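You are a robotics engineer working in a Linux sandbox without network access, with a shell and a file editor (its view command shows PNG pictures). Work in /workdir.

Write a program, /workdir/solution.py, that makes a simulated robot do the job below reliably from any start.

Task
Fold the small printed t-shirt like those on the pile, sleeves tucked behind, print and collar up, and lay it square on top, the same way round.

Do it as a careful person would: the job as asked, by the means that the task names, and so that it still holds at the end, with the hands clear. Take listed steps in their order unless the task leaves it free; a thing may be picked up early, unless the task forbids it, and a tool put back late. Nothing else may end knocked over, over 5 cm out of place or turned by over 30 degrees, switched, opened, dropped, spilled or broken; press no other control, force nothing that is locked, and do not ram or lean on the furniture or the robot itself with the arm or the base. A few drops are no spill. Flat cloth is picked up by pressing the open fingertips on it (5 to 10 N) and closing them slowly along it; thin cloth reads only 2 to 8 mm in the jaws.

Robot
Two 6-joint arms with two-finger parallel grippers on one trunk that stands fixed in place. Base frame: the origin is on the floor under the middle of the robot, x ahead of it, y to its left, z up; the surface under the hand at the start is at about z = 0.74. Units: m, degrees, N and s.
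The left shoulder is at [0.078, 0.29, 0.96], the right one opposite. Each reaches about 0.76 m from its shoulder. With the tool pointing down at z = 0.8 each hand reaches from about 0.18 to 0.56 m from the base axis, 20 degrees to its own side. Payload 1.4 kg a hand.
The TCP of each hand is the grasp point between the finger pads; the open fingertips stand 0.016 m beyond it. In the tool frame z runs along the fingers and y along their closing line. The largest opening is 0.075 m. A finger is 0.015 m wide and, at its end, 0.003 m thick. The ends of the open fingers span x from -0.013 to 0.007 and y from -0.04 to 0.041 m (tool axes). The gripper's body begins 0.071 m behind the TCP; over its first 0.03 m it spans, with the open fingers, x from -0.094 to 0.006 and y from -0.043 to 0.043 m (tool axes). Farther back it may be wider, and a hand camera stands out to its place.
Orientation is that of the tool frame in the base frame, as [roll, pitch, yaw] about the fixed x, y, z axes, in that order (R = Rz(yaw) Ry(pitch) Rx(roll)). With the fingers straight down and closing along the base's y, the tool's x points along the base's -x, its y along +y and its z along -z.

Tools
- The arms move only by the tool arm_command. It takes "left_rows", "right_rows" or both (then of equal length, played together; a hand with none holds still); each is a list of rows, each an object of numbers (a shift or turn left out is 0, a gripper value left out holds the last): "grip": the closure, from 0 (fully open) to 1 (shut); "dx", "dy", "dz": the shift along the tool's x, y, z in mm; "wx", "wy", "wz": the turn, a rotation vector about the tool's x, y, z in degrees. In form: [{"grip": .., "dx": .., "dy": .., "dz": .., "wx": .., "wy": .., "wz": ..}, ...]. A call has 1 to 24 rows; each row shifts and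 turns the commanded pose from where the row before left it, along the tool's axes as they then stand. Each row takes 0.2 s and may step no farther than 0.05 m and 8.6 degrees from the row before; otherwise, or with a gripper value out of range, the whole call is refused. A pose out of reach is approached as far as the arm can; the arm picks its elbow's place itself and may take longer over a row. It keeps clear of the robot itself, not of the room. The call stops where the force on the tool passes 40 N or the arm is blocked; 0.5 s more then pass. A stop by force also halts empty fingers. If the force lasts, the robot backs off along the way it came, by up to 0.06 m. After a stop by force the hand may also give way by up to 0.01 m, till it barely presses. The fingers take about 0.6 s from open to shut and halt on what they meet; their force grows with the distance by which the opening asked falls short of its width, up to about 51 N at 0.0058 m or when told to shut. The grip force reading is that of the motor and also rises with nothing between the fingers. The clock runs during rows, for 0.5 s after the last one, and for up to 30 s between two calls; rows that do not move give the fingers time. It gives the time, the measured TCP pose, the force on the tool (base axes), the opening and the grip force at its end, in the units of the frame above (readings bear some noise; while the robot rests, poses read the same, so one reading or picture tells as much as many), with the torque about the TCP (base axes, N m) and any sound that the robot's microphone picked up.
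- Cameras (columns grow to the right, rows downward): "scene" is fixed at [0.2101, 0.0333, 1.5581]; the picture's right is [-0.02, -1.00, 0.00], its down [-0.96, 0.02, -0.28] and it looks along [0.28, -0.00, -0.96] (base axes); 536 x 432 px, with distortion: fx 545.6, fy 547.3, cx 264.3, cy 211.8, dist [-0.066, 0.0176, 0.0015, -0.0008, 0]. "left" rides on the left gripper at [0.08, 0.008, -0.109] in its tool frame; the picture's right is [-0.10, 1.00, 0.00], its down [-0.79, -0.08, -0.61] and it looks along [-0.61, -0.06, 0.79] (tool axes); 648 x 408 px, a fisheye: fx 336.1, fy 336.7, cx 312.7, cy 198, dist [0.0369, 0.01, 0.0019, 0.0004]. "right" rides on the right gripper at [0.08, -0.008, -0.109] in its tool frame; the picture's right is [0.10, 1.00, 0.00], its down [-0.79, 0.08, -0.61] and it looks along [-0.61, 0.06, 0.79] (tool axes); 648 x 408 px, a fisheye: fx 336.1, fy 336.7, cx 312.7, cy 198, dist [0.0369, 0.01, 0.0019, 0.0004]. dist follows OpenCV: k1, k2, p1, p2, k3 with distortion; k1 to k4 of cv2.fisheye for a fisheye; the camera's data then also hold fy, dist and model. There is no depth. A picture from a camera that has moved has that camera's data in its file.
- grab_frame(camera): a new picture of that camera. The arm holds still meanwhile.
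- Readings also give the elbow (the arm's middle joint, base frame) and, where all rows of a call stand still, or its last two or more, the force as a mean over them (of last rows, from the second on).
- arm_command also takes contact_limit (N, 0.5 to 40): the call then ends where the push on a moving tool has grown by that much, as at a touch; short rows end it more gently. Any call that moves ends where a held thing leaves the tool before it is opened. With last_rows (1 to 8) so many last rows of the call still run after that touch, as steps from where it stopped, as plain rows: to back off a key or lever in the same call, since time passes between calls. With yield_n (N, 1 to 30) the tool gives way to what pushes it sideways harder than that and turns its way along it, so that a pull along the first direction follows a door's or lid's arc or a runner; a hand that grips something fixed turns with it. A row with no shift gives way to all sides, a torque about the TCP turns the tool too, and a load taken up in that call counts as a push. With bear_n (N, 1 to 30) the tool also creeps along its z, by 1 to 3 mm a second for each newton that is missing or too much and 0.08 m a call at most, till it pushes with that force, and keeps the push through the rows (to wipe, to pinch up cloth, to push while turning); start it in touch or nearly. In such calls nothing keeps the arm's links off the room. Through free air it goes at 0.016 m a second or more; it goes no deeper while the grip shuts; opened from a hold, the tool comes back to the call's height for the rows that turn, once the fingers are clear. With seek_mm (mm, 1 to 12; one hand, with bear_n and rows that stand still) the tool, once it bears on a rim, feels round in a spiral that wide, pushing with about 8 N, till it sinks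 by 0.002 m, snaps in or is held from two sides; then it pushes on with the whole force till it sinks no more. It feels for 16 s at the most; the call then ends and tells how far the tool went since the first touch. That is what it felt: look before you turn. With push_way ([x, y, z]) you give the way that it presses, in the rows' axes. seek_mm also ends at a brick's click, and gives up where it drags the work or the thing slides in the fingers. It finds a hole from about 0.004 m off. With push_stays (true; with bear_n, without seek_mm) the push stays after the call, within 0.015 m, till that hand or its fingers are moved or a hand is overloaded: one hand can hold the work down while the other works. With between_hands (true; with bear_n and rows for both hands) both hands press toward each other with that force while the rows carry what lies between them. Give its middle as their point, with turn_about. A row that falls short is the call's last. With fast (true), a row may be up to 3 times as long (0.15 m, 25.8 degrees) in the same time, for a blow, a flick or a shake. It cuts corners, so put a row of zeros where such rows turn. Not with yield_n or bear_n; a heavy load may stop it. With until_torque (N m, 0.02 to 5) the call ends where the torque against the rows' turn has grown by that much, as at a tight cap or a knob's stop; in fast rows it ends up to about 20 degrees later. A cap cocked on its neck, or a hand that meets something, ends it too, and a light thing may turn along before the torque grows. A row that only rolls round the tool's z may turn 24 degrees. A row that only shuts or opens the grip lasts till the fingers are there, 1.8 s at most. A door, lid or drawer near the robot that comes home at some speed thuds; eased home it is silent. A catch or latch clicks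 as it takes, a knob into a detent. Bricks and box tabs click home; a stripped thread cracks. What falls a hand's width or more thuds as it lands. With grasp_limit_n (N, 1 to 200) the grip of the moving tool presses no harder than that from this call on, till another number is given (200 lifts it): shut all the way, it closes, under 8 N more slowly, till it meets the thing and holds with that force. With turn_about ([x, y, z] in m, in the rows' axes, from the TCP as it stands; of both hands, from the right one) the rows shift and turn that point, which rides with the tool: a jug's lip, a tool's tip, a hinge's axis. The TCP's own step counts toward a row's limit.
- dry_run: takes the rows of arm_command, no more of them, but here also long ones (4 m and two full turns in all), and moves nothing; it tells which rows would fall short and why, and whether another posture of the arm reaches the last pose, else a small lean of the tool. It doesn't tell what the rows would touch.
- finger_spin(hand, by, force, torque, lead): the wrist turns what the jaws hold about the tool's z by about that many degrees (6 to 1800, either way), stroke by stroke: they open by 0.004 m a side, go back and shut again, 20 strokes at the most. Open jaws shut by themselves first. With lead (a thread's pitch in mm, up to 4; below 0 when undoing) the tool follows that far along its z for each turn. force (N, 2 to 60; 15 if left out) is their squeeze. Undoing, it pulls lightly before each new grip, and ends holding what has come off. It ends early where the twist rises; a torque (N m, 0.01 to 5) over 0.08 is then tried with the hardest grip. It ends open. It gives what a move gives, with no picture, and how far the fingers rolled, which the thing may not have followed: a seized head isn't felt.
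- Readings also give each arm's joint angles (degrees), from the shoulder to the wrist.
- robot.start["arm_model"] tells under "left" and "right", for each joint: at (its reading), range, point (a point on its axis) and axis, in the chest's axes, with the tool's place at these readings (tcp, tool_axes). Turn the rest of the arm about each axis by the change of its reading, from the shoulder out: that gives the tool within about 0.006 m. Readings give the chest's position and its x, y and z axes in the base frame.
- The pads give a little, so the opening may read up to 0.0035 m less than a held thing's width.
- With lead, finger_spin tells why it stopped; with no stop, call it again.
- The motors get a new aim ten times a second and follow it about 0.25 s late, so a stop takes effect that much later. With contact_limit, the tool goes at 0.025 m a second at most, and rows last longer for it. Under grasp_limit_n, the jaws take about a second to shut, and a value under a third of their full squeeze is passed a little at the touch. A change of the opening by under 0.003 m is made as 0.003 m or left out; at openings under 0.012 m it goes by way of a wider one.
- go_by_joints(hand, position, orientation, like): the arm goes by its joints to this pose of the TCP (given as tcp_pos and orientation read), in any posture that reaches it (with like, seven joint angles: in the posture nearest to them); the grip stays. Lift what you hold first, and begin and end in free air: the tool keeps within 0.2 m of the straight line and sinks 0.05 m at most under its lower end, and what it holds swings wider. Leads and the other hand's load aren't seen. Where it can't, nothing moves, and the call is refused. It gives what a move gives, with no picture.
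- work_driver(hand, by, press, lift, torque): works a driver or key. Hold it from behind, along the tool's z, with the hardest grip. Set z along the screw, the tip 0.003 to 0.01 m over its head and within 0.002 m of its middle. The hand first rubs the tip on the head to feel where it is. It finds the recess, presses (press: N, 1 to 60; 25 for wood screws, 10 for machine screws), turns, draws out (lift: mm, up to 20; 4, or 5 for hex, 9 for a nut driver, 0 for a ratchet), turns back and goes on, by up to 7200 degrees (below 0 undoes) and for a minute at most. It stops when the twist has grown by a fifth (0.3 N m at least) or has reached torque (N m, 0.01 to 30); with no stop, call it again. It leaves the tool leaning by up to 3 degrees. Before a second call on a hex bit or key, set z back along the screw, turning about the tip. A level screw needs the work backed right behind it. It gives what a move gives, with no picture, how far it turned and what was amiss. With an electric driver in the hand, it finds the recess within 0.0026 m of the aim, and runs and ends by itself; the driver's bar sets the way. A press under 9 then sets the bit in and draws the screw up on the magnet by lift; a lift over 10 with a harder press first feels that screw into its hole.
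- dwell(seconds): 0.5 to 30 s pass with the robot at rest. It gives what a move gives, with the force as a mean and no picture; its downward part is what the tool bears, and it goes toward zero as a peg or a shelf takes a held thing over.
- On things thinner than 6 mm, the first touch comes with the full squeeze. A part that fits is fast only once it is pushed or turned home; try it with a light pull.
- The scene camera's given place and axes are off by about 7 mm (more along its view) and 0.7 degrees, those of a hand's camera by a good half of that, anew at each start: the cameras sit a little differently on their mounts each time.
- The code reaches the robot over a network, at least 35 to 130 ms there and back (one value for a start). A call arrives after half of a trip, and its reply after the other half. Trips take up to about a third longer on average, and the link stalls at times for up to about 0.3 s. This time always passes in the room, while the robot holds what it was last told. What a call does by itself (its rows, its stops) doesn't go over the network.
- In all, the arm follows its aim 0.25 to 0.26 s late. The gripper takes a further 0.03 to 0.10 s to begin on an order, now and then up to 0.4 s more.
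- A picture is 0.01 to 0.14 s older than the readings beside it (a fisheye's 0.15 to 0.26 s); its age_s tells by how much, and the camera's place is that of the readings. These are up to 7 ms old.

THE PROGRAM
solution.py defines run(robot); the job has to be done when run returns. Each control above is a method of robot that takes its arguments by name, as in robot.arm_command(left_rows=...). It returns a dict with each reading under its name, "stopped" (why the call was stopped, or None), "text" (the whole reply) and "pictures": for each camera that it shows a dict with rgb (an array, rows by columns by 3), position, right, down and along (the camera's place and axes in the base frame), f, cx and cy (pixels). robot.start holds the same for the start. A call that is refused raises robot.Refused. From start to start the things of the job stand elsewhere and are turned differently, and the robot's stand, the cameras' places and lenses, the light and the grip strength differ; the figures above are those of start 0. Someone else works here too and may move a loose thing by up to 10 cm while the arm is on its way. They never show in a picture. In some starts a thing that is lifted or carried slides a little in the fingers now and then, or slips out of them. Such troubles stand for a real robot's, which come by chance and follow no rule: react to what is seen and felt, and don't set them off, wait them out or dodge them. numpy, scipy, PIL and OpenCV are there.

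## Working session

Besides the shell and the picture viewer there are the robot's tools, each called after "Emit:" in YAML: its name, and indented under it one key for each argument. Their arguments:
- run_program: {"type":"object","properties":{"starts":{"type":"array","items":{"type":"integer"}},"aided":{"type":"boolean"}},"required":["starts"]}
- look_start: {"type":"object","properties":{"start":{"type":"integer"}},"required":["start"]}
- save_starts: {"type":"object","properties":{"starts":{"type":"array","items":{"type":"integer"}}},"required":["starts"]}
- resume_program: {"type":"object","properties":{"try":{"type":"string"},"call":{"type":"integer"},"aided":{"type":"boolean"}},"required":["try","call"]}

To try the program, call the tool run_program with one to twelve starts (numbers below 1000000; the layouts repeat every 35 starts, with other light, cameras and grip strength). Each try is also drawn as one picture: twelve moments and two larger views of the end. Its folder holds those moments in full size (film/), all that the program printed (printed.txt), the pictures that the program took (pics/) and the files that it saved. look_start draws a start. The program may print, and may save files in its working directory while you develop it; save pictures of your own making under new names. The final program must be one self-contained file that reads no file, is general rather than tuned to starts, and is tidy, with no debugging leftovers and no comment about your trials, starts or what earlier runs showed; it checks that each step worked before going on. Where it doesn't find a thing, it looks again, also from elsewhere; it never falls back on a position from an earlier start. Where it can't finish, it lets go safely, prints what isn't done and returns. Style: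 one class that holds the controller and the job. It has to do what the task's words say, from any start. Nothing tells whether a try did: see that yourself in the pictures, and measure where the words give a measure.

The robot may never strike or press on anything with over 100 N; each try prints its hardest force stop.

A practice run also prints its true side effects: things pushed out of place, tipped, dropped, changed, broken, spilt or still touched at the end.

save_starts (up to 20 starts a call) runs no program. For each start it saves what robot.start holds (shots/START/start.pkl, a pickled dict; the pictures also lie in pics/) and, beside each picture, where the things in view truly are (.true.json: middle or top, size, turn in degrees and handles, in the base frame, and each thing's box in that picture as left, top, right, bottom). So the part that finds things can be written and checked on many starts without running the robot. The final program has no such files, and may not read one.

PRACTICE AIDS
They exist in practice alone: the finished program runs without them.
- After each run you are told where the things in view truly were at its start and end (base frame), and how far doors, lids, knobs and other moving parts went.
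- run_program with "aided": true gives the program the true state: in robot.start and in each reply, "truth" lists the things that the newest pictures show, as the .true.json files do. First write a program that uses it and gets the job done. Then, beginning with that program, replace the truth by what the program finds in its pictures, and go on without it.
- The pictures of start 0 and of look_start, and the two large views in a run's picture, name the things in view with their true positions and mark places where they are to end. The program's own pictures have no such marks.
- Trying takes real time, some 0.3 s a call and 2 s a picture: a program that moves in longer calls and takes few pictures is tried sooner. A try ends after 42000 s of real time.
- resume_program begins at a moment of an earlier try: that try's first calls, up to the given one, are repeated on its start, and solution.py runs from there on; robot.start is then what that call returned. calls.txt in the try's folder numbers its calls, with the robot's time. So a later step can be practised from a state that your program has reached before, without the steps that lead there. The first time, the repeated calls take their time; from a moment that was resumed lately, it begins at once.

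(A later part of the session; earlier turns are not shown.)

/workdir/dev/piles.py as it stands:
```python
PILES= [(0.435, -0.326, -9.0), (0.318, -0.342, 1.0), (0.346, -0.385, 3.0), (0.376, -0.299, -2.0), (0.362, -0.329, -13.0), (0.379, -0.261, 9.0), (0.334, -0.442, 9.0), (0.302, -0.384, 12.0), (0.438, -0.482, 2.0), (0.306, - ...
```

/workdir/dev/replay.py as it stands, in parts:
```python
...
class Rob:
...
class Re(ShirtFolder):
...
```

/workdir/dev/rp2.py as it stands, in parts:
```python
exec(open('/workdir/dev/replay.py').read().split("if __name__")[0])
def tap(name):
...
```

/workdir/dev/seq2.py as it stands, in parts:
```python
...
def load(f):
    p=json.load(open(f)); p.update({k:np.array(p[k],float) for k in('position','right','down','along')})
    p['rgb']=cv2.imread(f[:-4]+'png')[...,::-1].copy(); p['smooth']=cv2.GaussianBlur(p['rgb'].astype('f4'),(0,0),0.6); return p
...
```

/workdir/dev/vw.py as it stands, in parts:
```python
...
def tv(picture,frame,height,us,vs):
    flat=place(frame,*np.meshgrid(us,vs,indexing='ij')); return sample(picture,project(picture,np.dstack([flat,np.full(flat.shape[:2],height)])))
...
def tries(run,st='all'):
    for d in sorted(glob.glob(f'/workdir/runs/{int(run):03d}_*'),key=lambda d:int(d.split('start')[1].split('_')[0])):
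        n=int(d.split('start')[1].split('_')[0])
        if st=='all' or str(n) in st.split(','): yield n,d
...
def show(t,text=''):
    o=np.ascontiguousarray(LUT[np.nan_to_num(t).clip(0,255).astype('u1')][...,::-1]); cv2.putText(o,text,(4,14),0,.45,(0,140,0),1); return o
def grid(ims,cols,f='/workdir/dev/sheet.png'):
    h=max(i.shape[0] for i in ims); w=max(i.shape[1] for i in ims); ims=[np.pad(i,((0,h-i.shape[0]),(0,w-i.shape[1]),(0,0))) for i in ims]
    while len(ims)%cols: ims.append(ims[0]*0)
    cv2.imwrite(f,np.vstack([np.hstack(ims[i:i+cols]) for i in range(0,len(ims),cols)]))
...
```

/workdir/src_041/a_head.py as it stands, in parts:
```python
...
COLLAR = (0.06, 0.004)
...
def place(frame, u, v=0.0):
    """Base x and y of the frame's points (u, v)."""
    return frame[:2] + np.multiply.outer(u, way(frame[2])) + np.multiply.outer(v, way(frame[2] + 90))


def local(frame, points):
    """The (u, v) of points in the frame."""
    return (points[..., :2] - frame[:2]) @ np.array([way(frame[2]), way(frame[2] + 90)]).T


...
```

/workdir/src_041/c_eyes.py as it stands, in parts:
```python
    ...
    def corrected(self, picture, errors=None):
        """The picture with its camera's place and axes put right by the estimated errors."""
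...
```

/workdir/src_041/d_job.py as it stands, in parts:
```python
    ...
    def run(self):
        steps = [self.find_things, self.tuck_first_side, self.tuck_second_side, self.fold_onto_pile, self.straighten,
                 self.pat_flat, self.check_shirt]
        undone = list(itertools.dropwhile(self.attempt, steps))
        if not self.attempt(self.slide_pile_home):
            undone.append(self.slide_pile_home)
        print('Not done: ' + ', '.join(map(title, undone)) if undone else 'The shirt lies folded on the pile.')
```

View /workdir/dev/sheet.png

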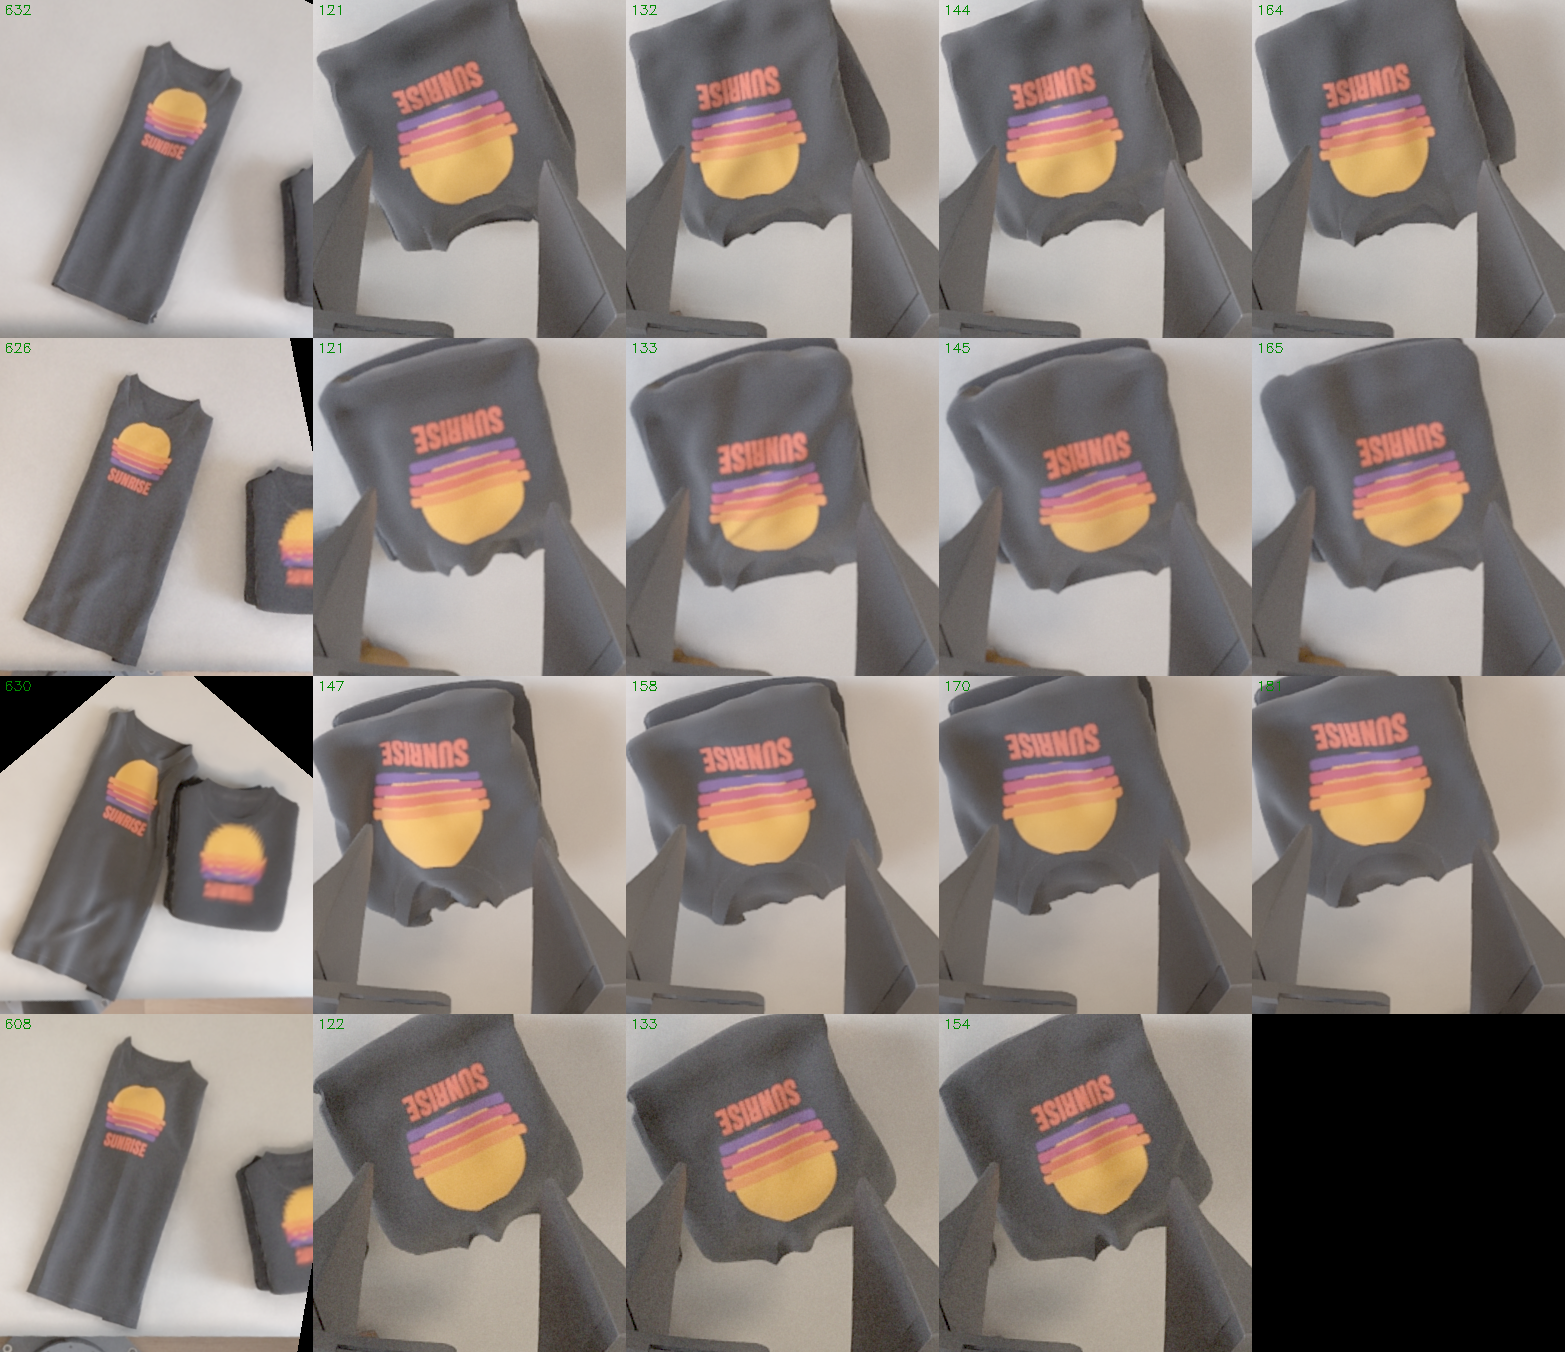

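Emit:
save_starts:
  starts: [600,601,602,603,604,605,606,607,609,610,611,612,613,614,615,616,617,618,619,620]

```text
shots/600: start.pkl, pics/000_scene.true.json, pics/000_right.true.json, pics/000_left.true.json
shots/601: start.pkl, pics/000_scene.true.json, pics/000_right.true.json, pics/000_left.true.json
shots/602: start.pkl, pics/000_scene.true.json, pics/000_right.true.json, pics/000_left.true.json
shots/603: start.pkl, pics/000_scene.true.json, pics/000_right.true.json, pics/000_left.true.json
shots/604: start.pkl, pics/000_scene.true.json, pics/000_right.true.json, pics/000_left.true.json
shots/605: start.pkl, pics/000_scene.true.json, pics/000_right.true.json, pics/000_left.true.json
shots/606: start.pkl, pics/000_scene.true.json, pics/000_right.true.json, pics/000_left.true.json
shots/607: start.pkl, pics/000_scene.true.json, pics/000_right.true.json, pics/000_left.true.json
shots/609: start.pkl, pics/000_scene.true.json, pics/000_right.true.json, pics/000_left.true.json
shots/610: start.pkl, pics/000_scene.true.json, pics/000_right.true.json, pics/000_left.true.json
shots/611: start.pkl, pics/000_scene.true.json, pics/000_right.true.json, pics/000_left.true.json
shots/612: start.pkl, pics/000_scene.true.json, pics/000_right.true.json, pics/000_left.true.json
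shots/613: start.pkl, pics/000_scene.true.json, pics/000_right.true.json, pics/000_left.true.json
shots/614: start.pkl, pics/000_scene.true.json, pics/000_right.true.json, pics/000_left.true.json
shots/615: start.pkl, pics/000_scene.true.json, pics/000_right.true.json, pics/000_left.true.json
shots/616: start.pkl, pics/000_scene.true.json, pics/000_right.true.json, pics/000_left.true.json
shots/617: start.pkl, pics/000_scene.true.json, pics/000_right.true.json, pics/000_left.true.json
shots/618: start.pkl, pics/000_scene.true.json, pics/000_right.true.json, pics/000_left.true.json
shots/619: start.pkl, pics/000_scene.true.json, pics/000_right.true.json, pics/000_left.true.json
shots/620: start.pkl, pics/000_scene.true.json, pics/000_right.true.json, pics/000_left.true.json
```

Emit:
save_starts:
  starts: [621,622,623,624,625,628,629,633,634]

```text
shots/621: start.pkl, pics/000_scene.true.json, pics/000_right.true.json, pics/000_left.true.json
shots/622: start.pkl, pics/000_scene.true.json, pics/000_right.true.json, pics/000_left.true.json
shots/623: start.pkl, pics/000_scene.true.json, pics/000_right.true.json, pics/000_left.true.json
shots/624: start.pkl, pics/000_scene.true.json, pics/000_right.true.json, pics/000_left.true.json
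shots/625: start.pkl, pics/000_scene.true.json, pics/000_right.true.json, pics/000_left.true.json
shots/628: start.pkl, pics/000_scene.true.json, pics/000_right.true.json, pics/000_left.true.json
shots/629: start.pkl, pics/000_scene.true.json, pics/000_right.true.json, pics/000_left.true.json
shots/633: start.pkl, pics/000_scene.true.json, pics/000_right.true.json, pics/000_left.true.json
shots/634: start.pkl, pics/000_scene.true.json, pics/000_right.true.json, pics/000_left.true.json
```

```bash
cd /workdir && cat dev/replay.py; cat dev/vw.py; nproc
```

```text
# replay.py run:start ...: the state after the lay-on of final-build tries, from their pictures
exec(open('/workdir/dev/vw.py').read())
class Done(Exception): pass
class Rob:
    class Refused(Exception): pass
    def __init__(s,n,d):
        s.start=pickle.load(open(f'/workdir/shots/{n}/start.pkl','rb')); s.files=[f for f in sorted(glob.glob(d+'/pics/*.json')) if '/000_' not in f]; s.k=0; s.mount={}
        for h in SIDE:
            R=Rotation.from_euler('xyz',s.start[h+'_orientation'],degrees=True).as_matrix(); p=s.start['pictures'][h]
            s.mount[h]=(R.T@(np.array(p['position'])-s.start[h+'_tcp_pos']),R.T@np.array([p['right'],p['down'],p['along']]).T)
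    def grab_frame(s,camera):
        f=s.files[s.k]; s.k+=1; assert f.endswith(camera+'.json'),(f,camera)
        p=json.load(open(f)); p['rgb']=cv2.imread(f[:-4]+'png')[...,::-1].copy(); c=s.c
        if camera in SIDE:
            R=np.array([p['right'],p['down'],p['along']]).T@s.mount[camera][1].T; tip=np.array(p['position'])-R@s.mount[camera][0]+R@TIP; q=c.posture[camera].copy()
            for _ in range(8):
                t,A,J=c.chain(camera,q); q+=np.linalg.solve(J,np.r_[tip-t,unspin(spin(unspin(R))@A.T)])
            c.reading[camera+'_joint angles']=np.insert(np.degrees(q),2,0)
        return dict(pictures={camera:p})
class Re(ShirtFolder):
    def send(s,rows,**k):
        s.reading=dict(s.reading,text='')
        for h in SIDE: s.reading[h+'_joint angles']=np.insert(np.degrees(s.posture[h]),2,0); s.reading[h+'_opening']=0.006
    def straighten(s): raise Done
if __name__=='__main__':
  S={}
  for a in sys.argv[1:]:
    run,n=a.split(':')
    for n,d in tries(run,n):
        r=Rob(n,d); c=r.c=Re(r)
        try: c.run()
        except Done: pass
        calls=[l.split() for l in open(d+'/calls.txt')]; g=[int(l[0]) for l in calls if l[-1]=='grab_frame']
        S[n]=dict(pile=c.pile.tolist(),top=float(c.top),home=None if c.home is None else c.home.tolist(),errors=np.round(c.errors,6).tolist())
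        print(os.path.basename(d),'resume at',g[r.k]-2,'next picture',os.path.basename(r.files[r.k]),c.pile,c.top,c.home,np.degrees(c.errors[31:37]),calls[g[r.k]-5:g[r.k]+1])
  m=Stub(0).start
  open('/workdir/dev/states.py','w').write('STATES='+repr(S)+'\nMODEL='+repr(json.loads(json.dumps(m['arm_model'],default=lambda a:a.tolist())))+'\n')
# recorded views of a try, with the program's classes
import sys,glob,json,pickle,numpy as np,cv2,re,os
sys.path.insert(0,'/workdir/dev')
exec(''.join(open(f).read() for f in sorted(glob.glob('/workdir/src/[a-y]*.py'))))
exec(open('/workdir/dev/piles.py').read())
def tv(picture,frame,height,us,vs):
    flat=place(frame,*np.meshgrid(us,vs,indexing='ij')); return sample(picture,project(picture,np.dstack([flat,np.full(flat.shape[:2],height)])))
np.set_printoptions(precision=3,suppress=True,linewidth=220)
LUT=(255*(np.arange(256)/255)**0.5).astype('u1')
def tries(run,st='all'):
    for d in sorted(glob.glob(f'/workdir/runs/{int(run):03d}_*'),key=lambda d:int(d.split('start')[1].split('_')[0])):
        n=int(d.split('start')[1].split('_')[0])
        if st=='all' or str(n) in st.split(','): yield n,d
def views(d):
    V=[json.loads(l) for l in open(d+'/views.jsonl')]; fs=sorted(glob.glob(d+'/pics/*.png')); fs=[f for f in fs if not os.path.basename(f).startswith('000')]
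    for v,f in zip(V,fs): assert f.endswith(v['name']+'.png'),(f,v['name']); v['file']=f
    return V[:len(fs)]
def pix(v,raw=False):
    p={k:(np.array(x) if isinstance(x,list) and k not in('truth',) else x) for k,x in (v['raw'] if raw else v).items()}
    p['rgb']=cv2.imread(v['file'])[...,::-1].copy(); p['smooth']=cv2.GaussianBlur(p['rgb'].astype('f4'),(0,0),0.9); return p
def show(t,text=''):
    o=np.ascontiguousarray(LUT[np.nan_to_num(t).clip(0,255).astype('u1')][...,::-1]); cv2.putText(o,text,(4,14),0,.45,(0,140,0),1); return o
def grid(ims,cols,f='/workdir/dev/sheet.png'):
    h=max(i.shape[0] for i in ims); w=max(i.shape[1] for i in ims); ims=[np.pad(i,((0,h-i.shape[0]),(0,w-i.shape[1]),(0,0))) for i in ims]
    while len(ims)%cols: ims.append(ims[0]*0)
    cv2.imwrite(f,np.vstack([np.hstack(ims[i:i+cols]) for i in range(0,len(ims),cols)]))
class Stub:
    def __init__(s,n): s.start=pickle.load(open(f'/workdir/shots/{n%35}/start.pkl','rb'))
2
```

```bash
cd /workdir && cat > dev/rp3.py <<'EOF'
# rp3.py runs: replays final-build tries (source dir in SRC) and pickles each look at the top
import os
SRC=os.environ.get('SRC','src_041')
exec(open('/workdir/dev/replay.py').read().split("if __name__")[0].replace("exec(open('/workdir/dev/vw.py').read())","exec(open('/workdir/dev/vw.py').read().replace('/src/','/%s/'))"%SRC))
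del Re.straighten
def one(a):
    n,d=a; r=Rob(n,d); c=r.c=Re(r); L=[]; vo=c.views_of; P=[]
    def views_of(p,t):
        P.clear()
        for x in vo(p,t): P.append(c.corrected(x)); yield x
    c.views_of=views_of; lt=c.look_at_top; pt=c.press_top
    def look():
        m,p=lt(); L.append(dict(mark=m,pts=p,pile=c.pile.copy(),top=c.top,pics=[{k:v for k,v in x.items() if k!='smooth'} for x in P],stroke=None)); return m,p
    def press(spots,o,f,stroke=(0,0)):
        spots=list(spots); L[-1]['stroke']=(spots[0],stroke); return pt(spots,o,f,stroke)
    c.look_at_top,c.press_top=look,press
    try: c.run()
    except Exception as e: print(n,repr(e))
    pickle.dump(L,open(f'/tmp/looks/{n}.pkl','wb')); return n,len(L)
if __name__=='__main__':
    import multiprocessing as mp
    os.makedirs('/tmp/looks',exist_ok=True)
    with mp.Pool(2) as p:
        for x in p.imap(one,[t for run in sys.argv[1:] for t in tries(run) if t[0]!=631]): print(x,flush=True)
EOF
time python3 dev/rp3.py 41 42 43 2>&1 | tail -90 | tr '\n' ' '
```

```text
(600, 5) (601, 5) (602, 4) (603, 4) (604, 4) (605, 0) (606, 5) (607, 3) (608, 3) (609, 6) (610, 4) (611, 5) (612, 4) (613, 5) (614, 7) (615, 4) (616, 5) (617, 7) (618, 7) (619, 3) (620, 6) (621, 3) (622, 4) (623, 3) (624, 3) (625, 3) (626, 4) (627, 3) (628, 5) (629, 2) (630, 7) (632, 4) (633, 5) (634, 4) The shirt lies folded on the pile. The shirt lies folded on the pile. The shirt lies folded on the pile. The shirt lies folded on the pile. The shirt lies folded on the pile. The shirt lies folded on the pile. The shirt lies folded on the pile. The shirt lies folded on the pile. The shirt lies folded on the pile. The shirt lies folded on the pile. The shirt lies folded on the pile. The shirt lies folded on the pile. The shirt lies folded on the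 pile. 627 IndexError('list index out of range') The shirt lies folded on the pile. The shirt lies folded on the pile. The shirt lies folded on the pile. 
real	4m12.994s
user	7m57.549s
sys	0m12.852s
```

```bash
cd /workdir && cat > dev/lk.py <<'EOF'
# lk.py mode starts: table and top views of the replayed looks
exec(open('/workdir/dev/vw.py').read())
ims=[]; mode=sys.argv[1]
for n in map(int,sys.argv[2:]):
    try: L=pickle.load(open(f'/tmp/looks/{n}.pkl','rb'))
    except Exception: continue
    if not L: continue
    k=max([i for i,l in enumerate(L) if l['stroke'] is not None],default=len(L)-2)+1; L=L[:k+1]; row=[]; txt=[]
    for l in L:
        F=l['pile']; col=local(F,place(l['mark'],*COLLAR))[1]; u,v=local(F,l['pts']).T; a=v[np.abs(u-0.065)<0.022]; st=l['stroke'][1][1] if l['stroke'] else 0
        t='c%d L%d R%d t%d s%d'%(1000*col,1000*a.max(),-1000*a.min(),l['mark'][2]-F[2],1000*st); txt.append('%-24s'%t)
        W=[]
        for p in l['pics']:
            p['smooth']=cv2.GaussianBlur(p['rgb'].astype('f4'),(0,0),0.6); W.append(tv(p,F,l['top']+0.016,np.arange(0.15,-0.135,-0.001),np.arange(0.13,-0.13,-0.001)))
        m=W[2]
        for o in W[1],W[0]: m=np.where(np.isnan(m),o,m)
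        o=show(m,f'{n} '+t); cv2.rectangle(o,(130-94,150-114),(130+94,150+114),(0,200,0),1); row.append(o)
    print(n,'|'.join(txt))
    ims+=[row[0],row[-1]] if mode=='ends' else [row[0]] if mode=='first' else [row[-1]] if mode=='last' else (row+[row[0]*0]*6)[:6]
grid(ims,6)
EOF
python3 dev/lk.py ends $(seq 600 618)
```

```text
600 c8 L93 R76 t0 s-44      |c-21 L86 R89 t-8 s25    |c-3 L94 R79 t-4 s-19    |c-14 L91 R86 t-7 s0     |c-10 L92 R87 t-5 s0     
601 c6 L103 R79 t-3 s-38    |c-13 L96 R95 t-8 s0     |c-15 L95 R97 t-10 s0    
602 c-5 L84 R93 t-8 s29     |c15 L95 R86 t-1 s-22    |c8 L91 R92 t-2 s0       |c8 L91 R92 t-4 s0       
603 c7 L95 R99 t-3 s0       |c7 L93 R98 t-2 s0       
604 c-3 L89 R87 t-9 s20     |c-12 L86 R96 t-7 s21    |c0 L95 R91 t-4 s0       |c-5 L92 R94 t-8 s0      
606 c18 L101 R88 t3 s-28    |c6 L95 R98 t-1 s0       |c13 L97 R96 t1 s0       
607 c-18 L98 R94 t-11 s12   |c-17 L98 R94 t-11 s0    |c-13 L98 R96 t-10 s0    
608 c8 L92 R92 t-4 s-16     |c4 L90 R98 t-4 s0       |c3 L90 R98 t-6 s0       
609 c12 L93 R86 t0 s-29     |c-1 L84 R99 t-3 s18     |c9 L92 R98 t0 s0        |c6 L94 R93 t-4 s0       
610 c5 L90 R73 t-5 s-45     |c-24 L82 R98 t-17 s34   |c3 L90 R89 t-5 s0       |c1 L90 R91 t-6 s0       
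611 c-5 L98 R89 t-3 s-15    |c-11 L94 R93 t-3 s0     |c-8 L96 R95 t-3 s0      
612 c14 L94 R67 t0 s-45     |c-13 L87 R94 t-8 s20    |c0 L93 R86 t-4 s0       |c1 L93 R85 t-4 s0       
613 c-20 L83 R86 t-13 s38   |c-8 L93 R81 t-10 s-18   |c-15 L87 R91 t-8 s15    |c-10 L91 R88 t-9 s0     |c-16 L89 R89 t-12 s0    
614 c11 L94 R80 t0 s-38     |c-15 L80 R106 t-6 s33   |c-12 L80 R102 t-7 s25   |c-12 L80 R103 t-6 s0    |c-14 L81 R104 t-7 s0    
615 c-7 L100 R96 t-4 s0     |c-9 L96 R99 t-5 s0      
616 c-6 L85 R83 t-8 s27     |c9 L101 R75 t-1 s-37    |c-15 L84 R93 t-9 s20    |c-4 L86 R89 t-5 s0      |c-7 L86 R89 t-8 s0      
617 c2 L93 R83 t-4 s-29     |c-18 L85 R99 t-8 s26    |c-18 L81 R98 t-7 s27    |c-19 L81 R99 t-7 s0     |c-14 L85 R95 t-6 s0     
618 c1 L88 R86 t-1 s-23     |c-10 L81 R96 t-3 s28    |c10 L94 R85 t2 s-17     |c3 L92 R87 t0 s0        |c5 L94 R85 t0 s0        
```

View /workdir/dev/sheet.png

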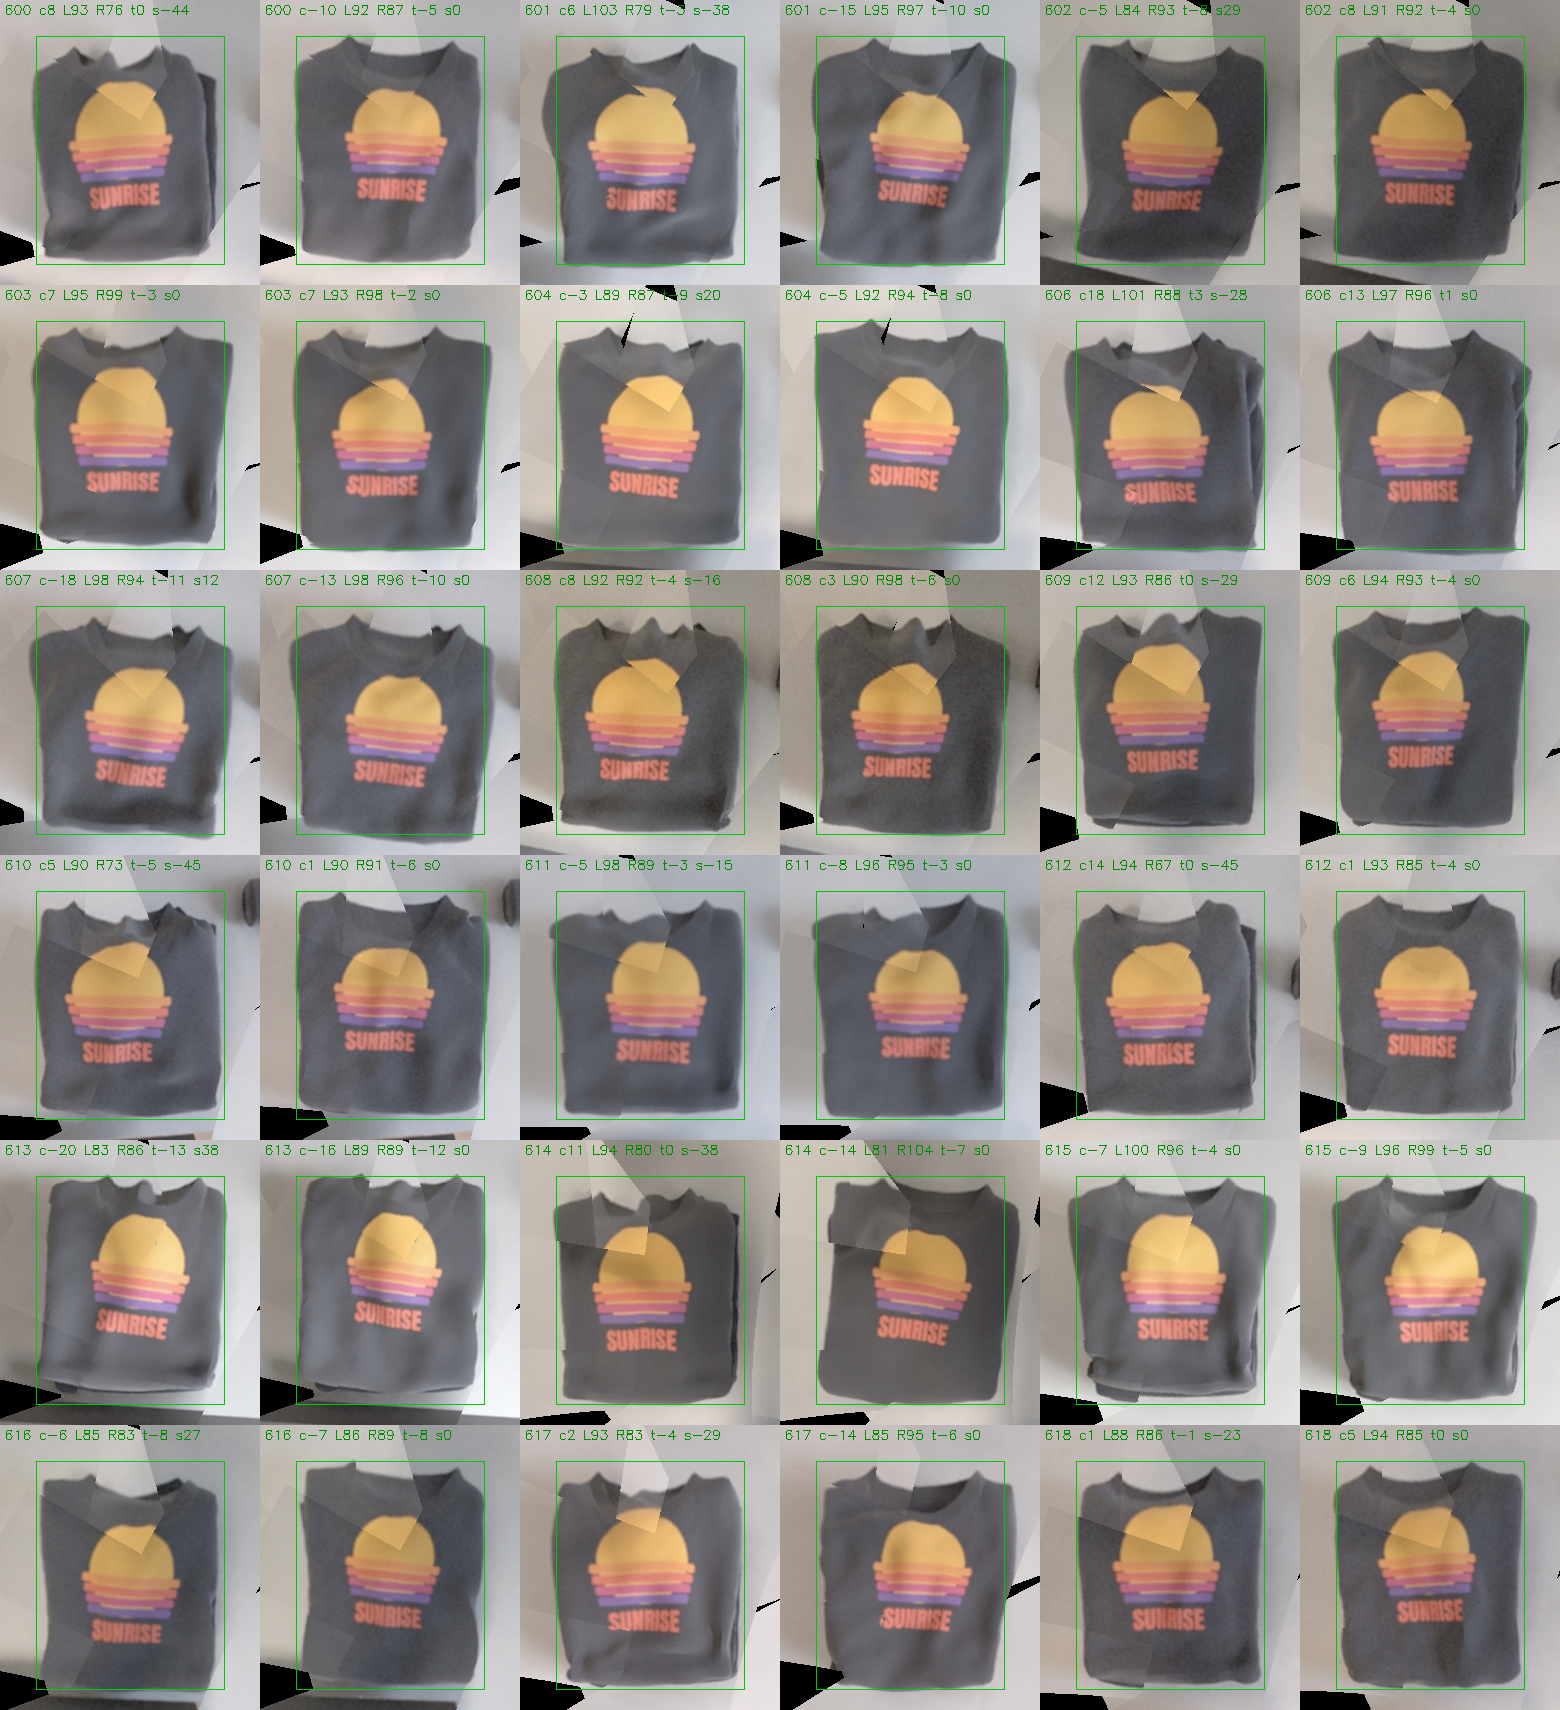

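```bash
cd /workdir && python3 dev/lk.py ends $(seq 619 634)
```

```text
619 c-13 L99 R86 t-7 s-17   |c-18 L97 R94 t-7 s0     |c-15 L101 R96 t-6 s0    
620 c21 L91 R89 t1 s-28     |c11 L83 R97 t0 s13      |c15 L85 R97 t1 s0       |c14 L87 R99 t0 s0       
621 c0 L96 R89 t-5 s-17     |c-4 L94 R95 t-5 s0      |c-9 L88 R97 t-9 s0      
622 c7 L93 R91 t-2 s-18     |c-3 L87 R103 t-4 s13    |c1 L91 R101 t-2 s0      |c-1 L87 R102 t-5 s0     
623 c12 L109 R81 t-2 s-38   |c-9 L99 R99 t-8 s0      |c-7 L100 R100 t-7 s0    
624 c-19 L86 R91 t-8 s32    |c-14 L94 R90 t-8 s0     |c-14 L93 R92 t-7 s0     
625 c-12 L97 R83 t-9 s-21   |c-15 L95 R89 t-9 s0     |c-17 L96 R92 t-11 s0    
626 c7 L89 R76 t-3 s-43     |c-13 L79 R164 t-6 s32   |c1 L85 R104 t-4 s0      |c4 L87 R100 t-3 s0      
627 c-5 L91 R87 t-9 s-18    |c-13 L86 R95 t-10 s20   |c-3 L95 R91 t-8 s0      
628 c28 L95 R91 t7 s-29     |c22 L93 R96 t7 s0       |c22 L94 R96 t6 s0       
629 c-6 L96 R96 t-7 s0      |c-5 L97 R94 t-5 s0      
630 c-25 L85 R96 t-7 s37    |c-14 L90 R96 t-3 s15    |c-15 L89 R96 t-4 s12    |c-14 L88 R96 t-3 s0     |c-15 L90 R98 t-3 s0     
632 c2 L95 R72 t-4 s-45     |c-29 L93 R101 t-12 s16  |c-23 L95 R99 t-11 s0    |c-23 L95 R99 t-11 s0    
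633 c15 L99 R78 t0 s-44     |c-12 L79 R96 t-6 s32    |c2 L91 R86 t-4 s-10     |c1 L89 R86 t-3 s0       |c0 L88 R88 t-4 s0       
634 c-8 L93 R82 t-3 s-25    |c-23 L83 R138 t-7 s31   |c-7 L94 R86 t-3 s0      |c-9 L93 R88 t-4 s0      
```

View /workdir/dev/sheet.png

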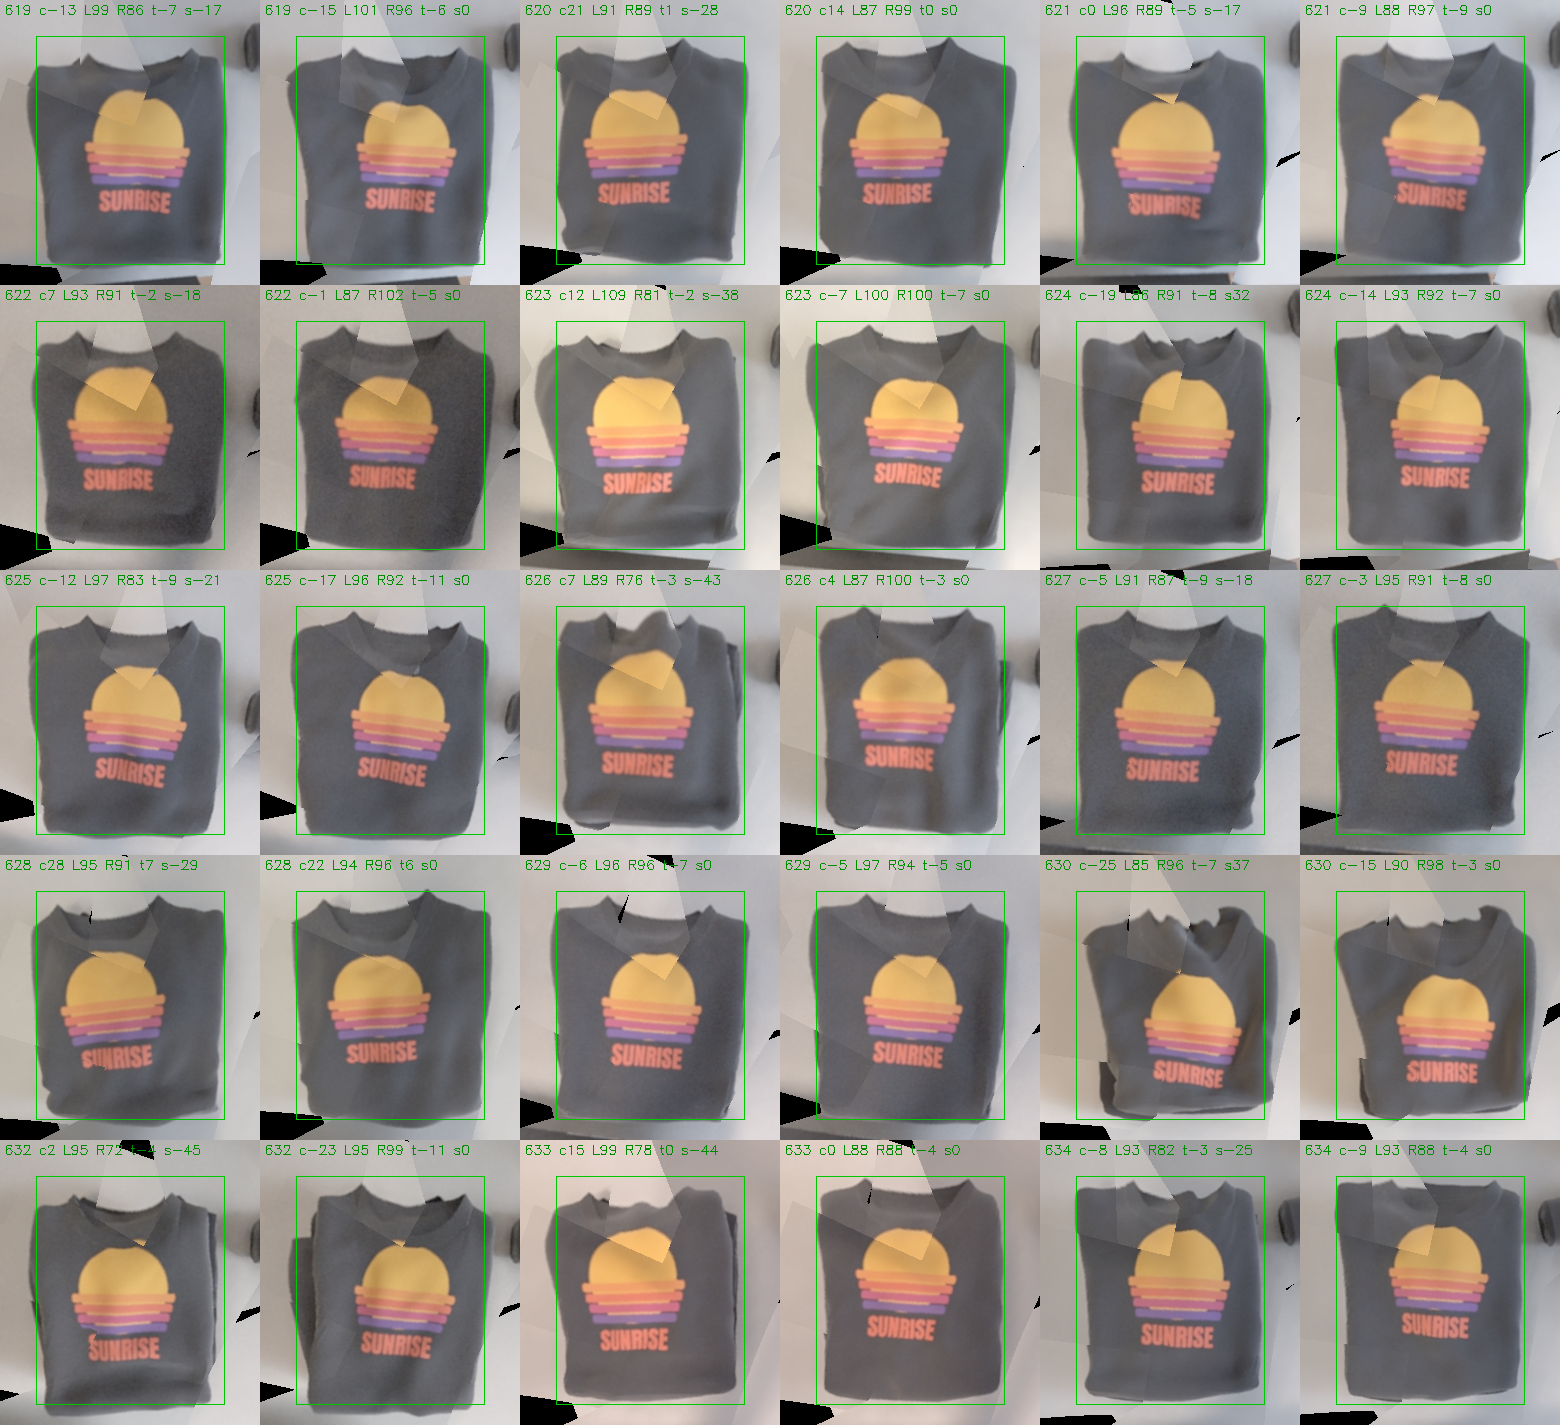

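```bash
cd /workdir && cat > dev/bk.py <<'EOF'
# bk.py starts: the collar's outline in each of the three views of each look
exec(open('/workdir/dev/vw.py').read())
ims=[]
for n in map(int,sys.argv[1:]):
    try: L=pickle.load(open(f'/tmp/looks/{n}.pkl','rb'))
    except Exception: continue
    if not L: continue
    k=max([i for i,l in enumerate(L) if l['stroke'] is not None],default=len(L)-2)+1; L=L[:k+1]
    for j in (0,len(L)-1):
        l=L[j]; F=l['pile']
        for i,p in enumerate(l['pics']):
            p['smooth']=cv2.GaussianBlur(p['rgb'].astype('f4'),(0,0),0.6)
            t=tv(p,F,l['top']+0.021,np.arange(0.145,0.045,-0.001),np.arange(0.11,-0.11,-0.001))
            ims.append(show(t,f'{n} {j} {i}'))
grid(ims,6)
EOF
python3 dev/bk.py 600 601 602 603 604 608 609 610 611 613 617 624 626 632 634
```

```text
(no output)
```

View /workdir/dev/sheet.png

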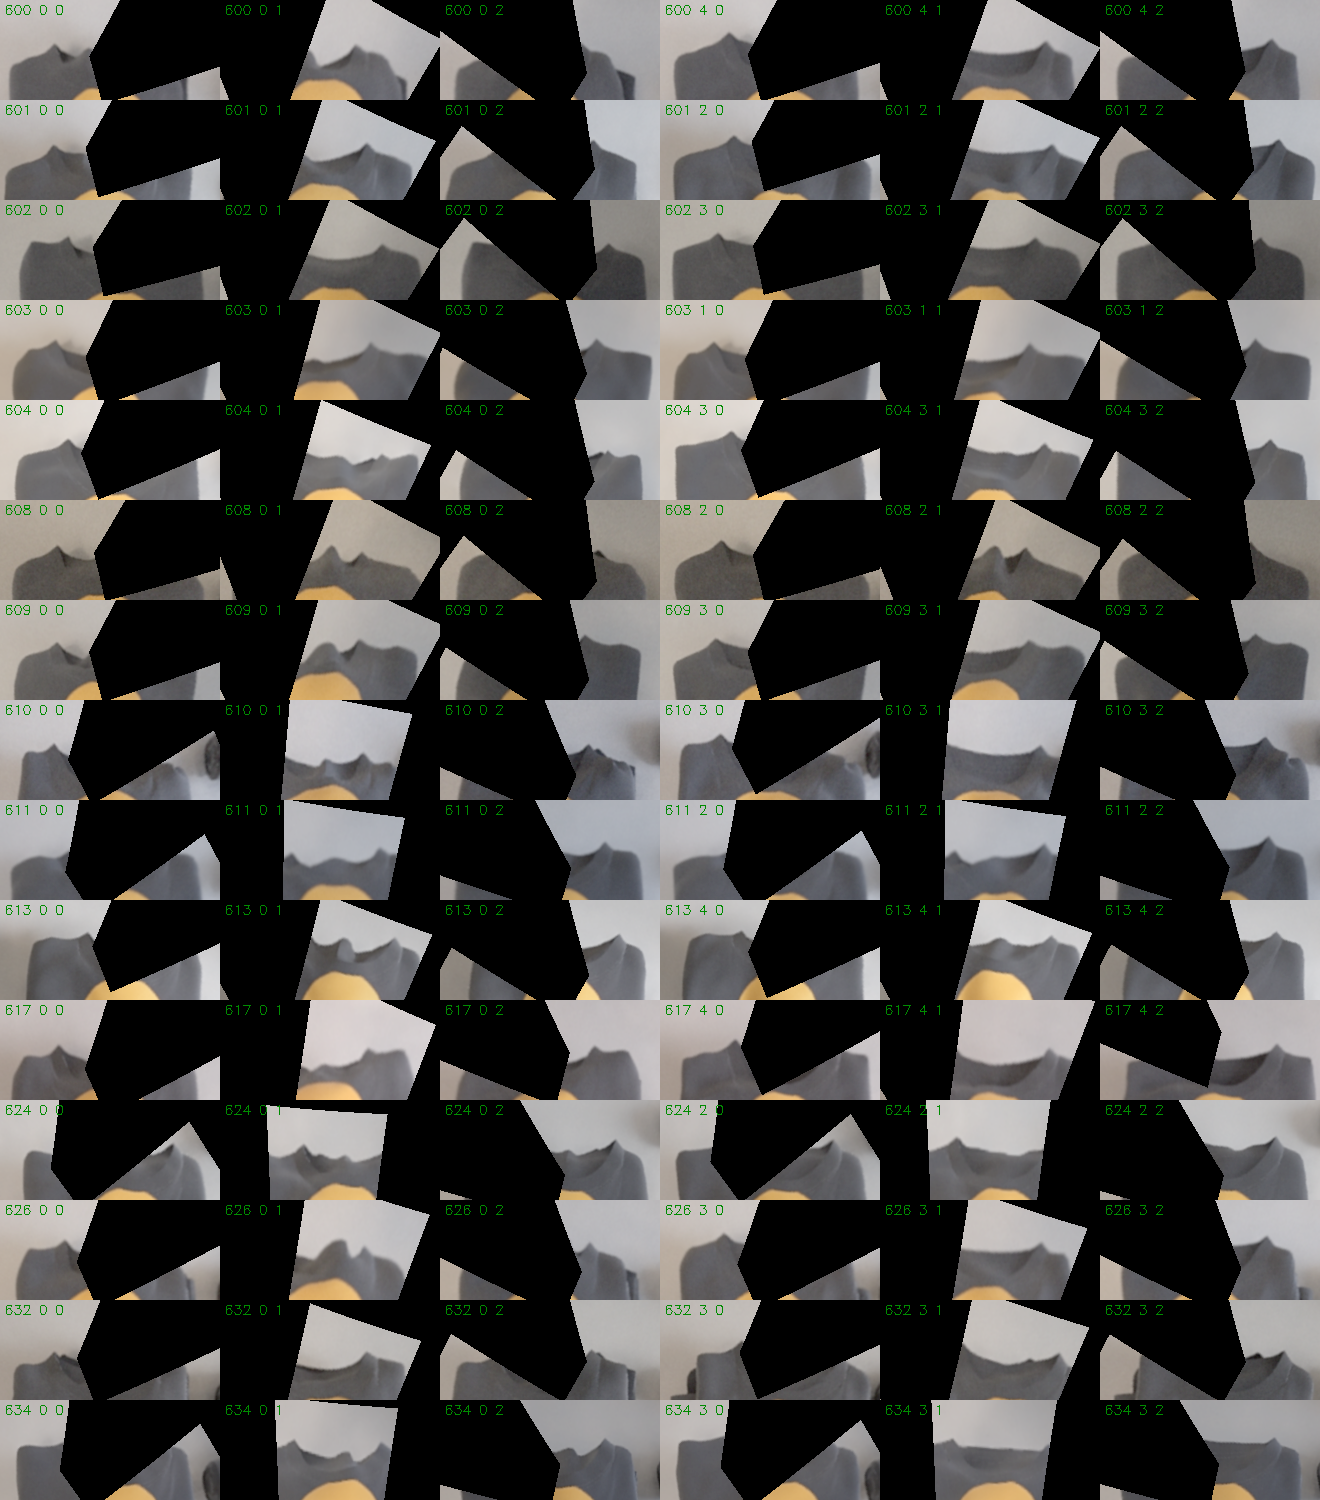

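```bash
cd /workdir && cat > dev/bk2.py <<'EOF'
exec(open('/workdir/dev/vw.py').read())
for n in range(600,635):
    try: L=pickle.load(open(f'/tmp/looks/{n}.pkl','rb'))
    except Exception: continue
    if not L: continue
    k=max([i for i,l in enumerate(L) if l['stroke'] is not None],default=len(L)-2)+1; L=L[:k+1]; txt=[]
    for l in L:
        F=l['pile']; col=local(F,place(l['mark'],*COLLAR))[1]; u,v=local(F,l['pts']).T
        top=np.array([u[np.abs(v-col-k)<0.002].max(initial=0) for k in np.arange(-0.036,0.037,0.004)])
        prom=(top-np.maximum(np.minimum.accumulate(top),np.minimum.accumulate(top[::-1])[::-1])).max()
        ch=max((top[w:-w]-(top[:-2*w]+top[2*w:])/2).max() for w in (3,4))
        txt.append('%2.0f/%2.0f s%-3.0f'%(prom*1000,ch*1000,1000*l['stroke'][1][1] if l['stroke'] else 0))
    print(n,' | '.join(txt))
EOF
python3 dev/bk2.py
```

```text
600  5/10 s-44 |  1/ 0 s26  |  1/ 0 s-19 |  1/ 0 s0   |  1/ 0 s0  
601  0/ 2 s-38 |  1/ 0 s0   |  1/ 1 s0  
602  1/ 0 s30  |  1/ 2 s-23 |  1/ 1 s0   |  1/ 2 s0  
603  2/ 1 s0   |  1/ 3 s0  
604  3/ 5 s20  |  5/ 5 s21  |  4/ 3 s0   |  2/ 2 s0  
606  4/ 8 s-29 |  0/ 0 s0   |  0/ 1 s0  
607  4/ 4 s13  |  4/ 3 s0   |  3/ 2 s0  
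608 13/14 s-17 |  7/10 s0   | 11/10 s0  
609  8/11 s-30 |  2/ 3 s18  |  2/ 3 s0   |  1/ 1 s0  
610  3/ 5 s-45 |  1/ 0 s34  |  1/ 1 s0   |  0/ 1 s0  
611  5/ 5 s-16 |  1/ 1 s0   |  1/ 2 s0  
612  1/ 2 s-45 |  1/ 1 s21  |  1/ 0 s0   |  1/ 0 s0  
613  7/11 s39  |  3/ 4 s-19 |  6/ 6 s15  |  6/ 5 s0   |  8/ 7 s0  
614  8/10 s-39 |  1/ 0 s33  |  1/ 0 s26  |  1/ 0 s0   |  1/ 0 s0  
615  0/ 0 s0   |  0/ 0 s0  
616  0/ 1 s27  |  0/ 0 s-38 |  0/ 2 s20  |  0/ 1 s0   |  0/ 1 s0  
617  2/ 3 s-30 |  0/ 0 s27  |  0/ 0 s28  |  2/ 1 s0   |  0/ 0 s0  
618  0/ 0 s-24 |  0/ 0 s29  |  0/ 1 s-17 |  0/ 1 s0   |  0/ 1 s0  
619  0/ 1 s-17 |  2/ 3 s0   |  3/ 4 s0  
620  0/ 2 s-29 |  0/ 1 s14  |  0/ 3 s0   |  0/ 2 s0  
621  0/ 0 s-17 |  0/ 1 s0   |  0/ 1 s0  
622  0/-0 s-19 |  1/ 0 s14  |  0/ 1 s0   |  1/ 0 s0  
623  1/ 2 s-38 |  0/ 1 s0   |  1/ 1 s0  
624  3/ 4 s32  |  0/ 1 s0   |  1/ 2 s0  
625  1/ 1 s-21 |  1/ 1 s0   |  1/ 1 s0  
626 16/14 s-43 |  0/ 2 s33  |  0/ 1 s0   |  0/ 1 s0  
627  0/-0 s-19 |  0/ 0 s21  |  0/ 0 s0  
628  2/ 5 s-29 |  0/ 2 s0   |  0/ 1 s0  
629  2/ 0 s0   |  1/ 0 s0  
630  6/ 8 s38  |  5/ 4 s15  |  6/ 6 s12  |  4/ 4 s0   |  4/ 5 s0  
632  0/ 0 s-45 |  3/ 3 s17  |  3/ 4 s0   |  1/ 3 s0  
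633  5/ 5 s-44 |  0/ 0 s32  |  0/ 1 s-10 |  0/ 1 s0   |  0/ 1 s0  
634  5/ 7 s-26 |  2/ 2 s31  |  1/ 1 s0   |  2/ 1 s0  
```

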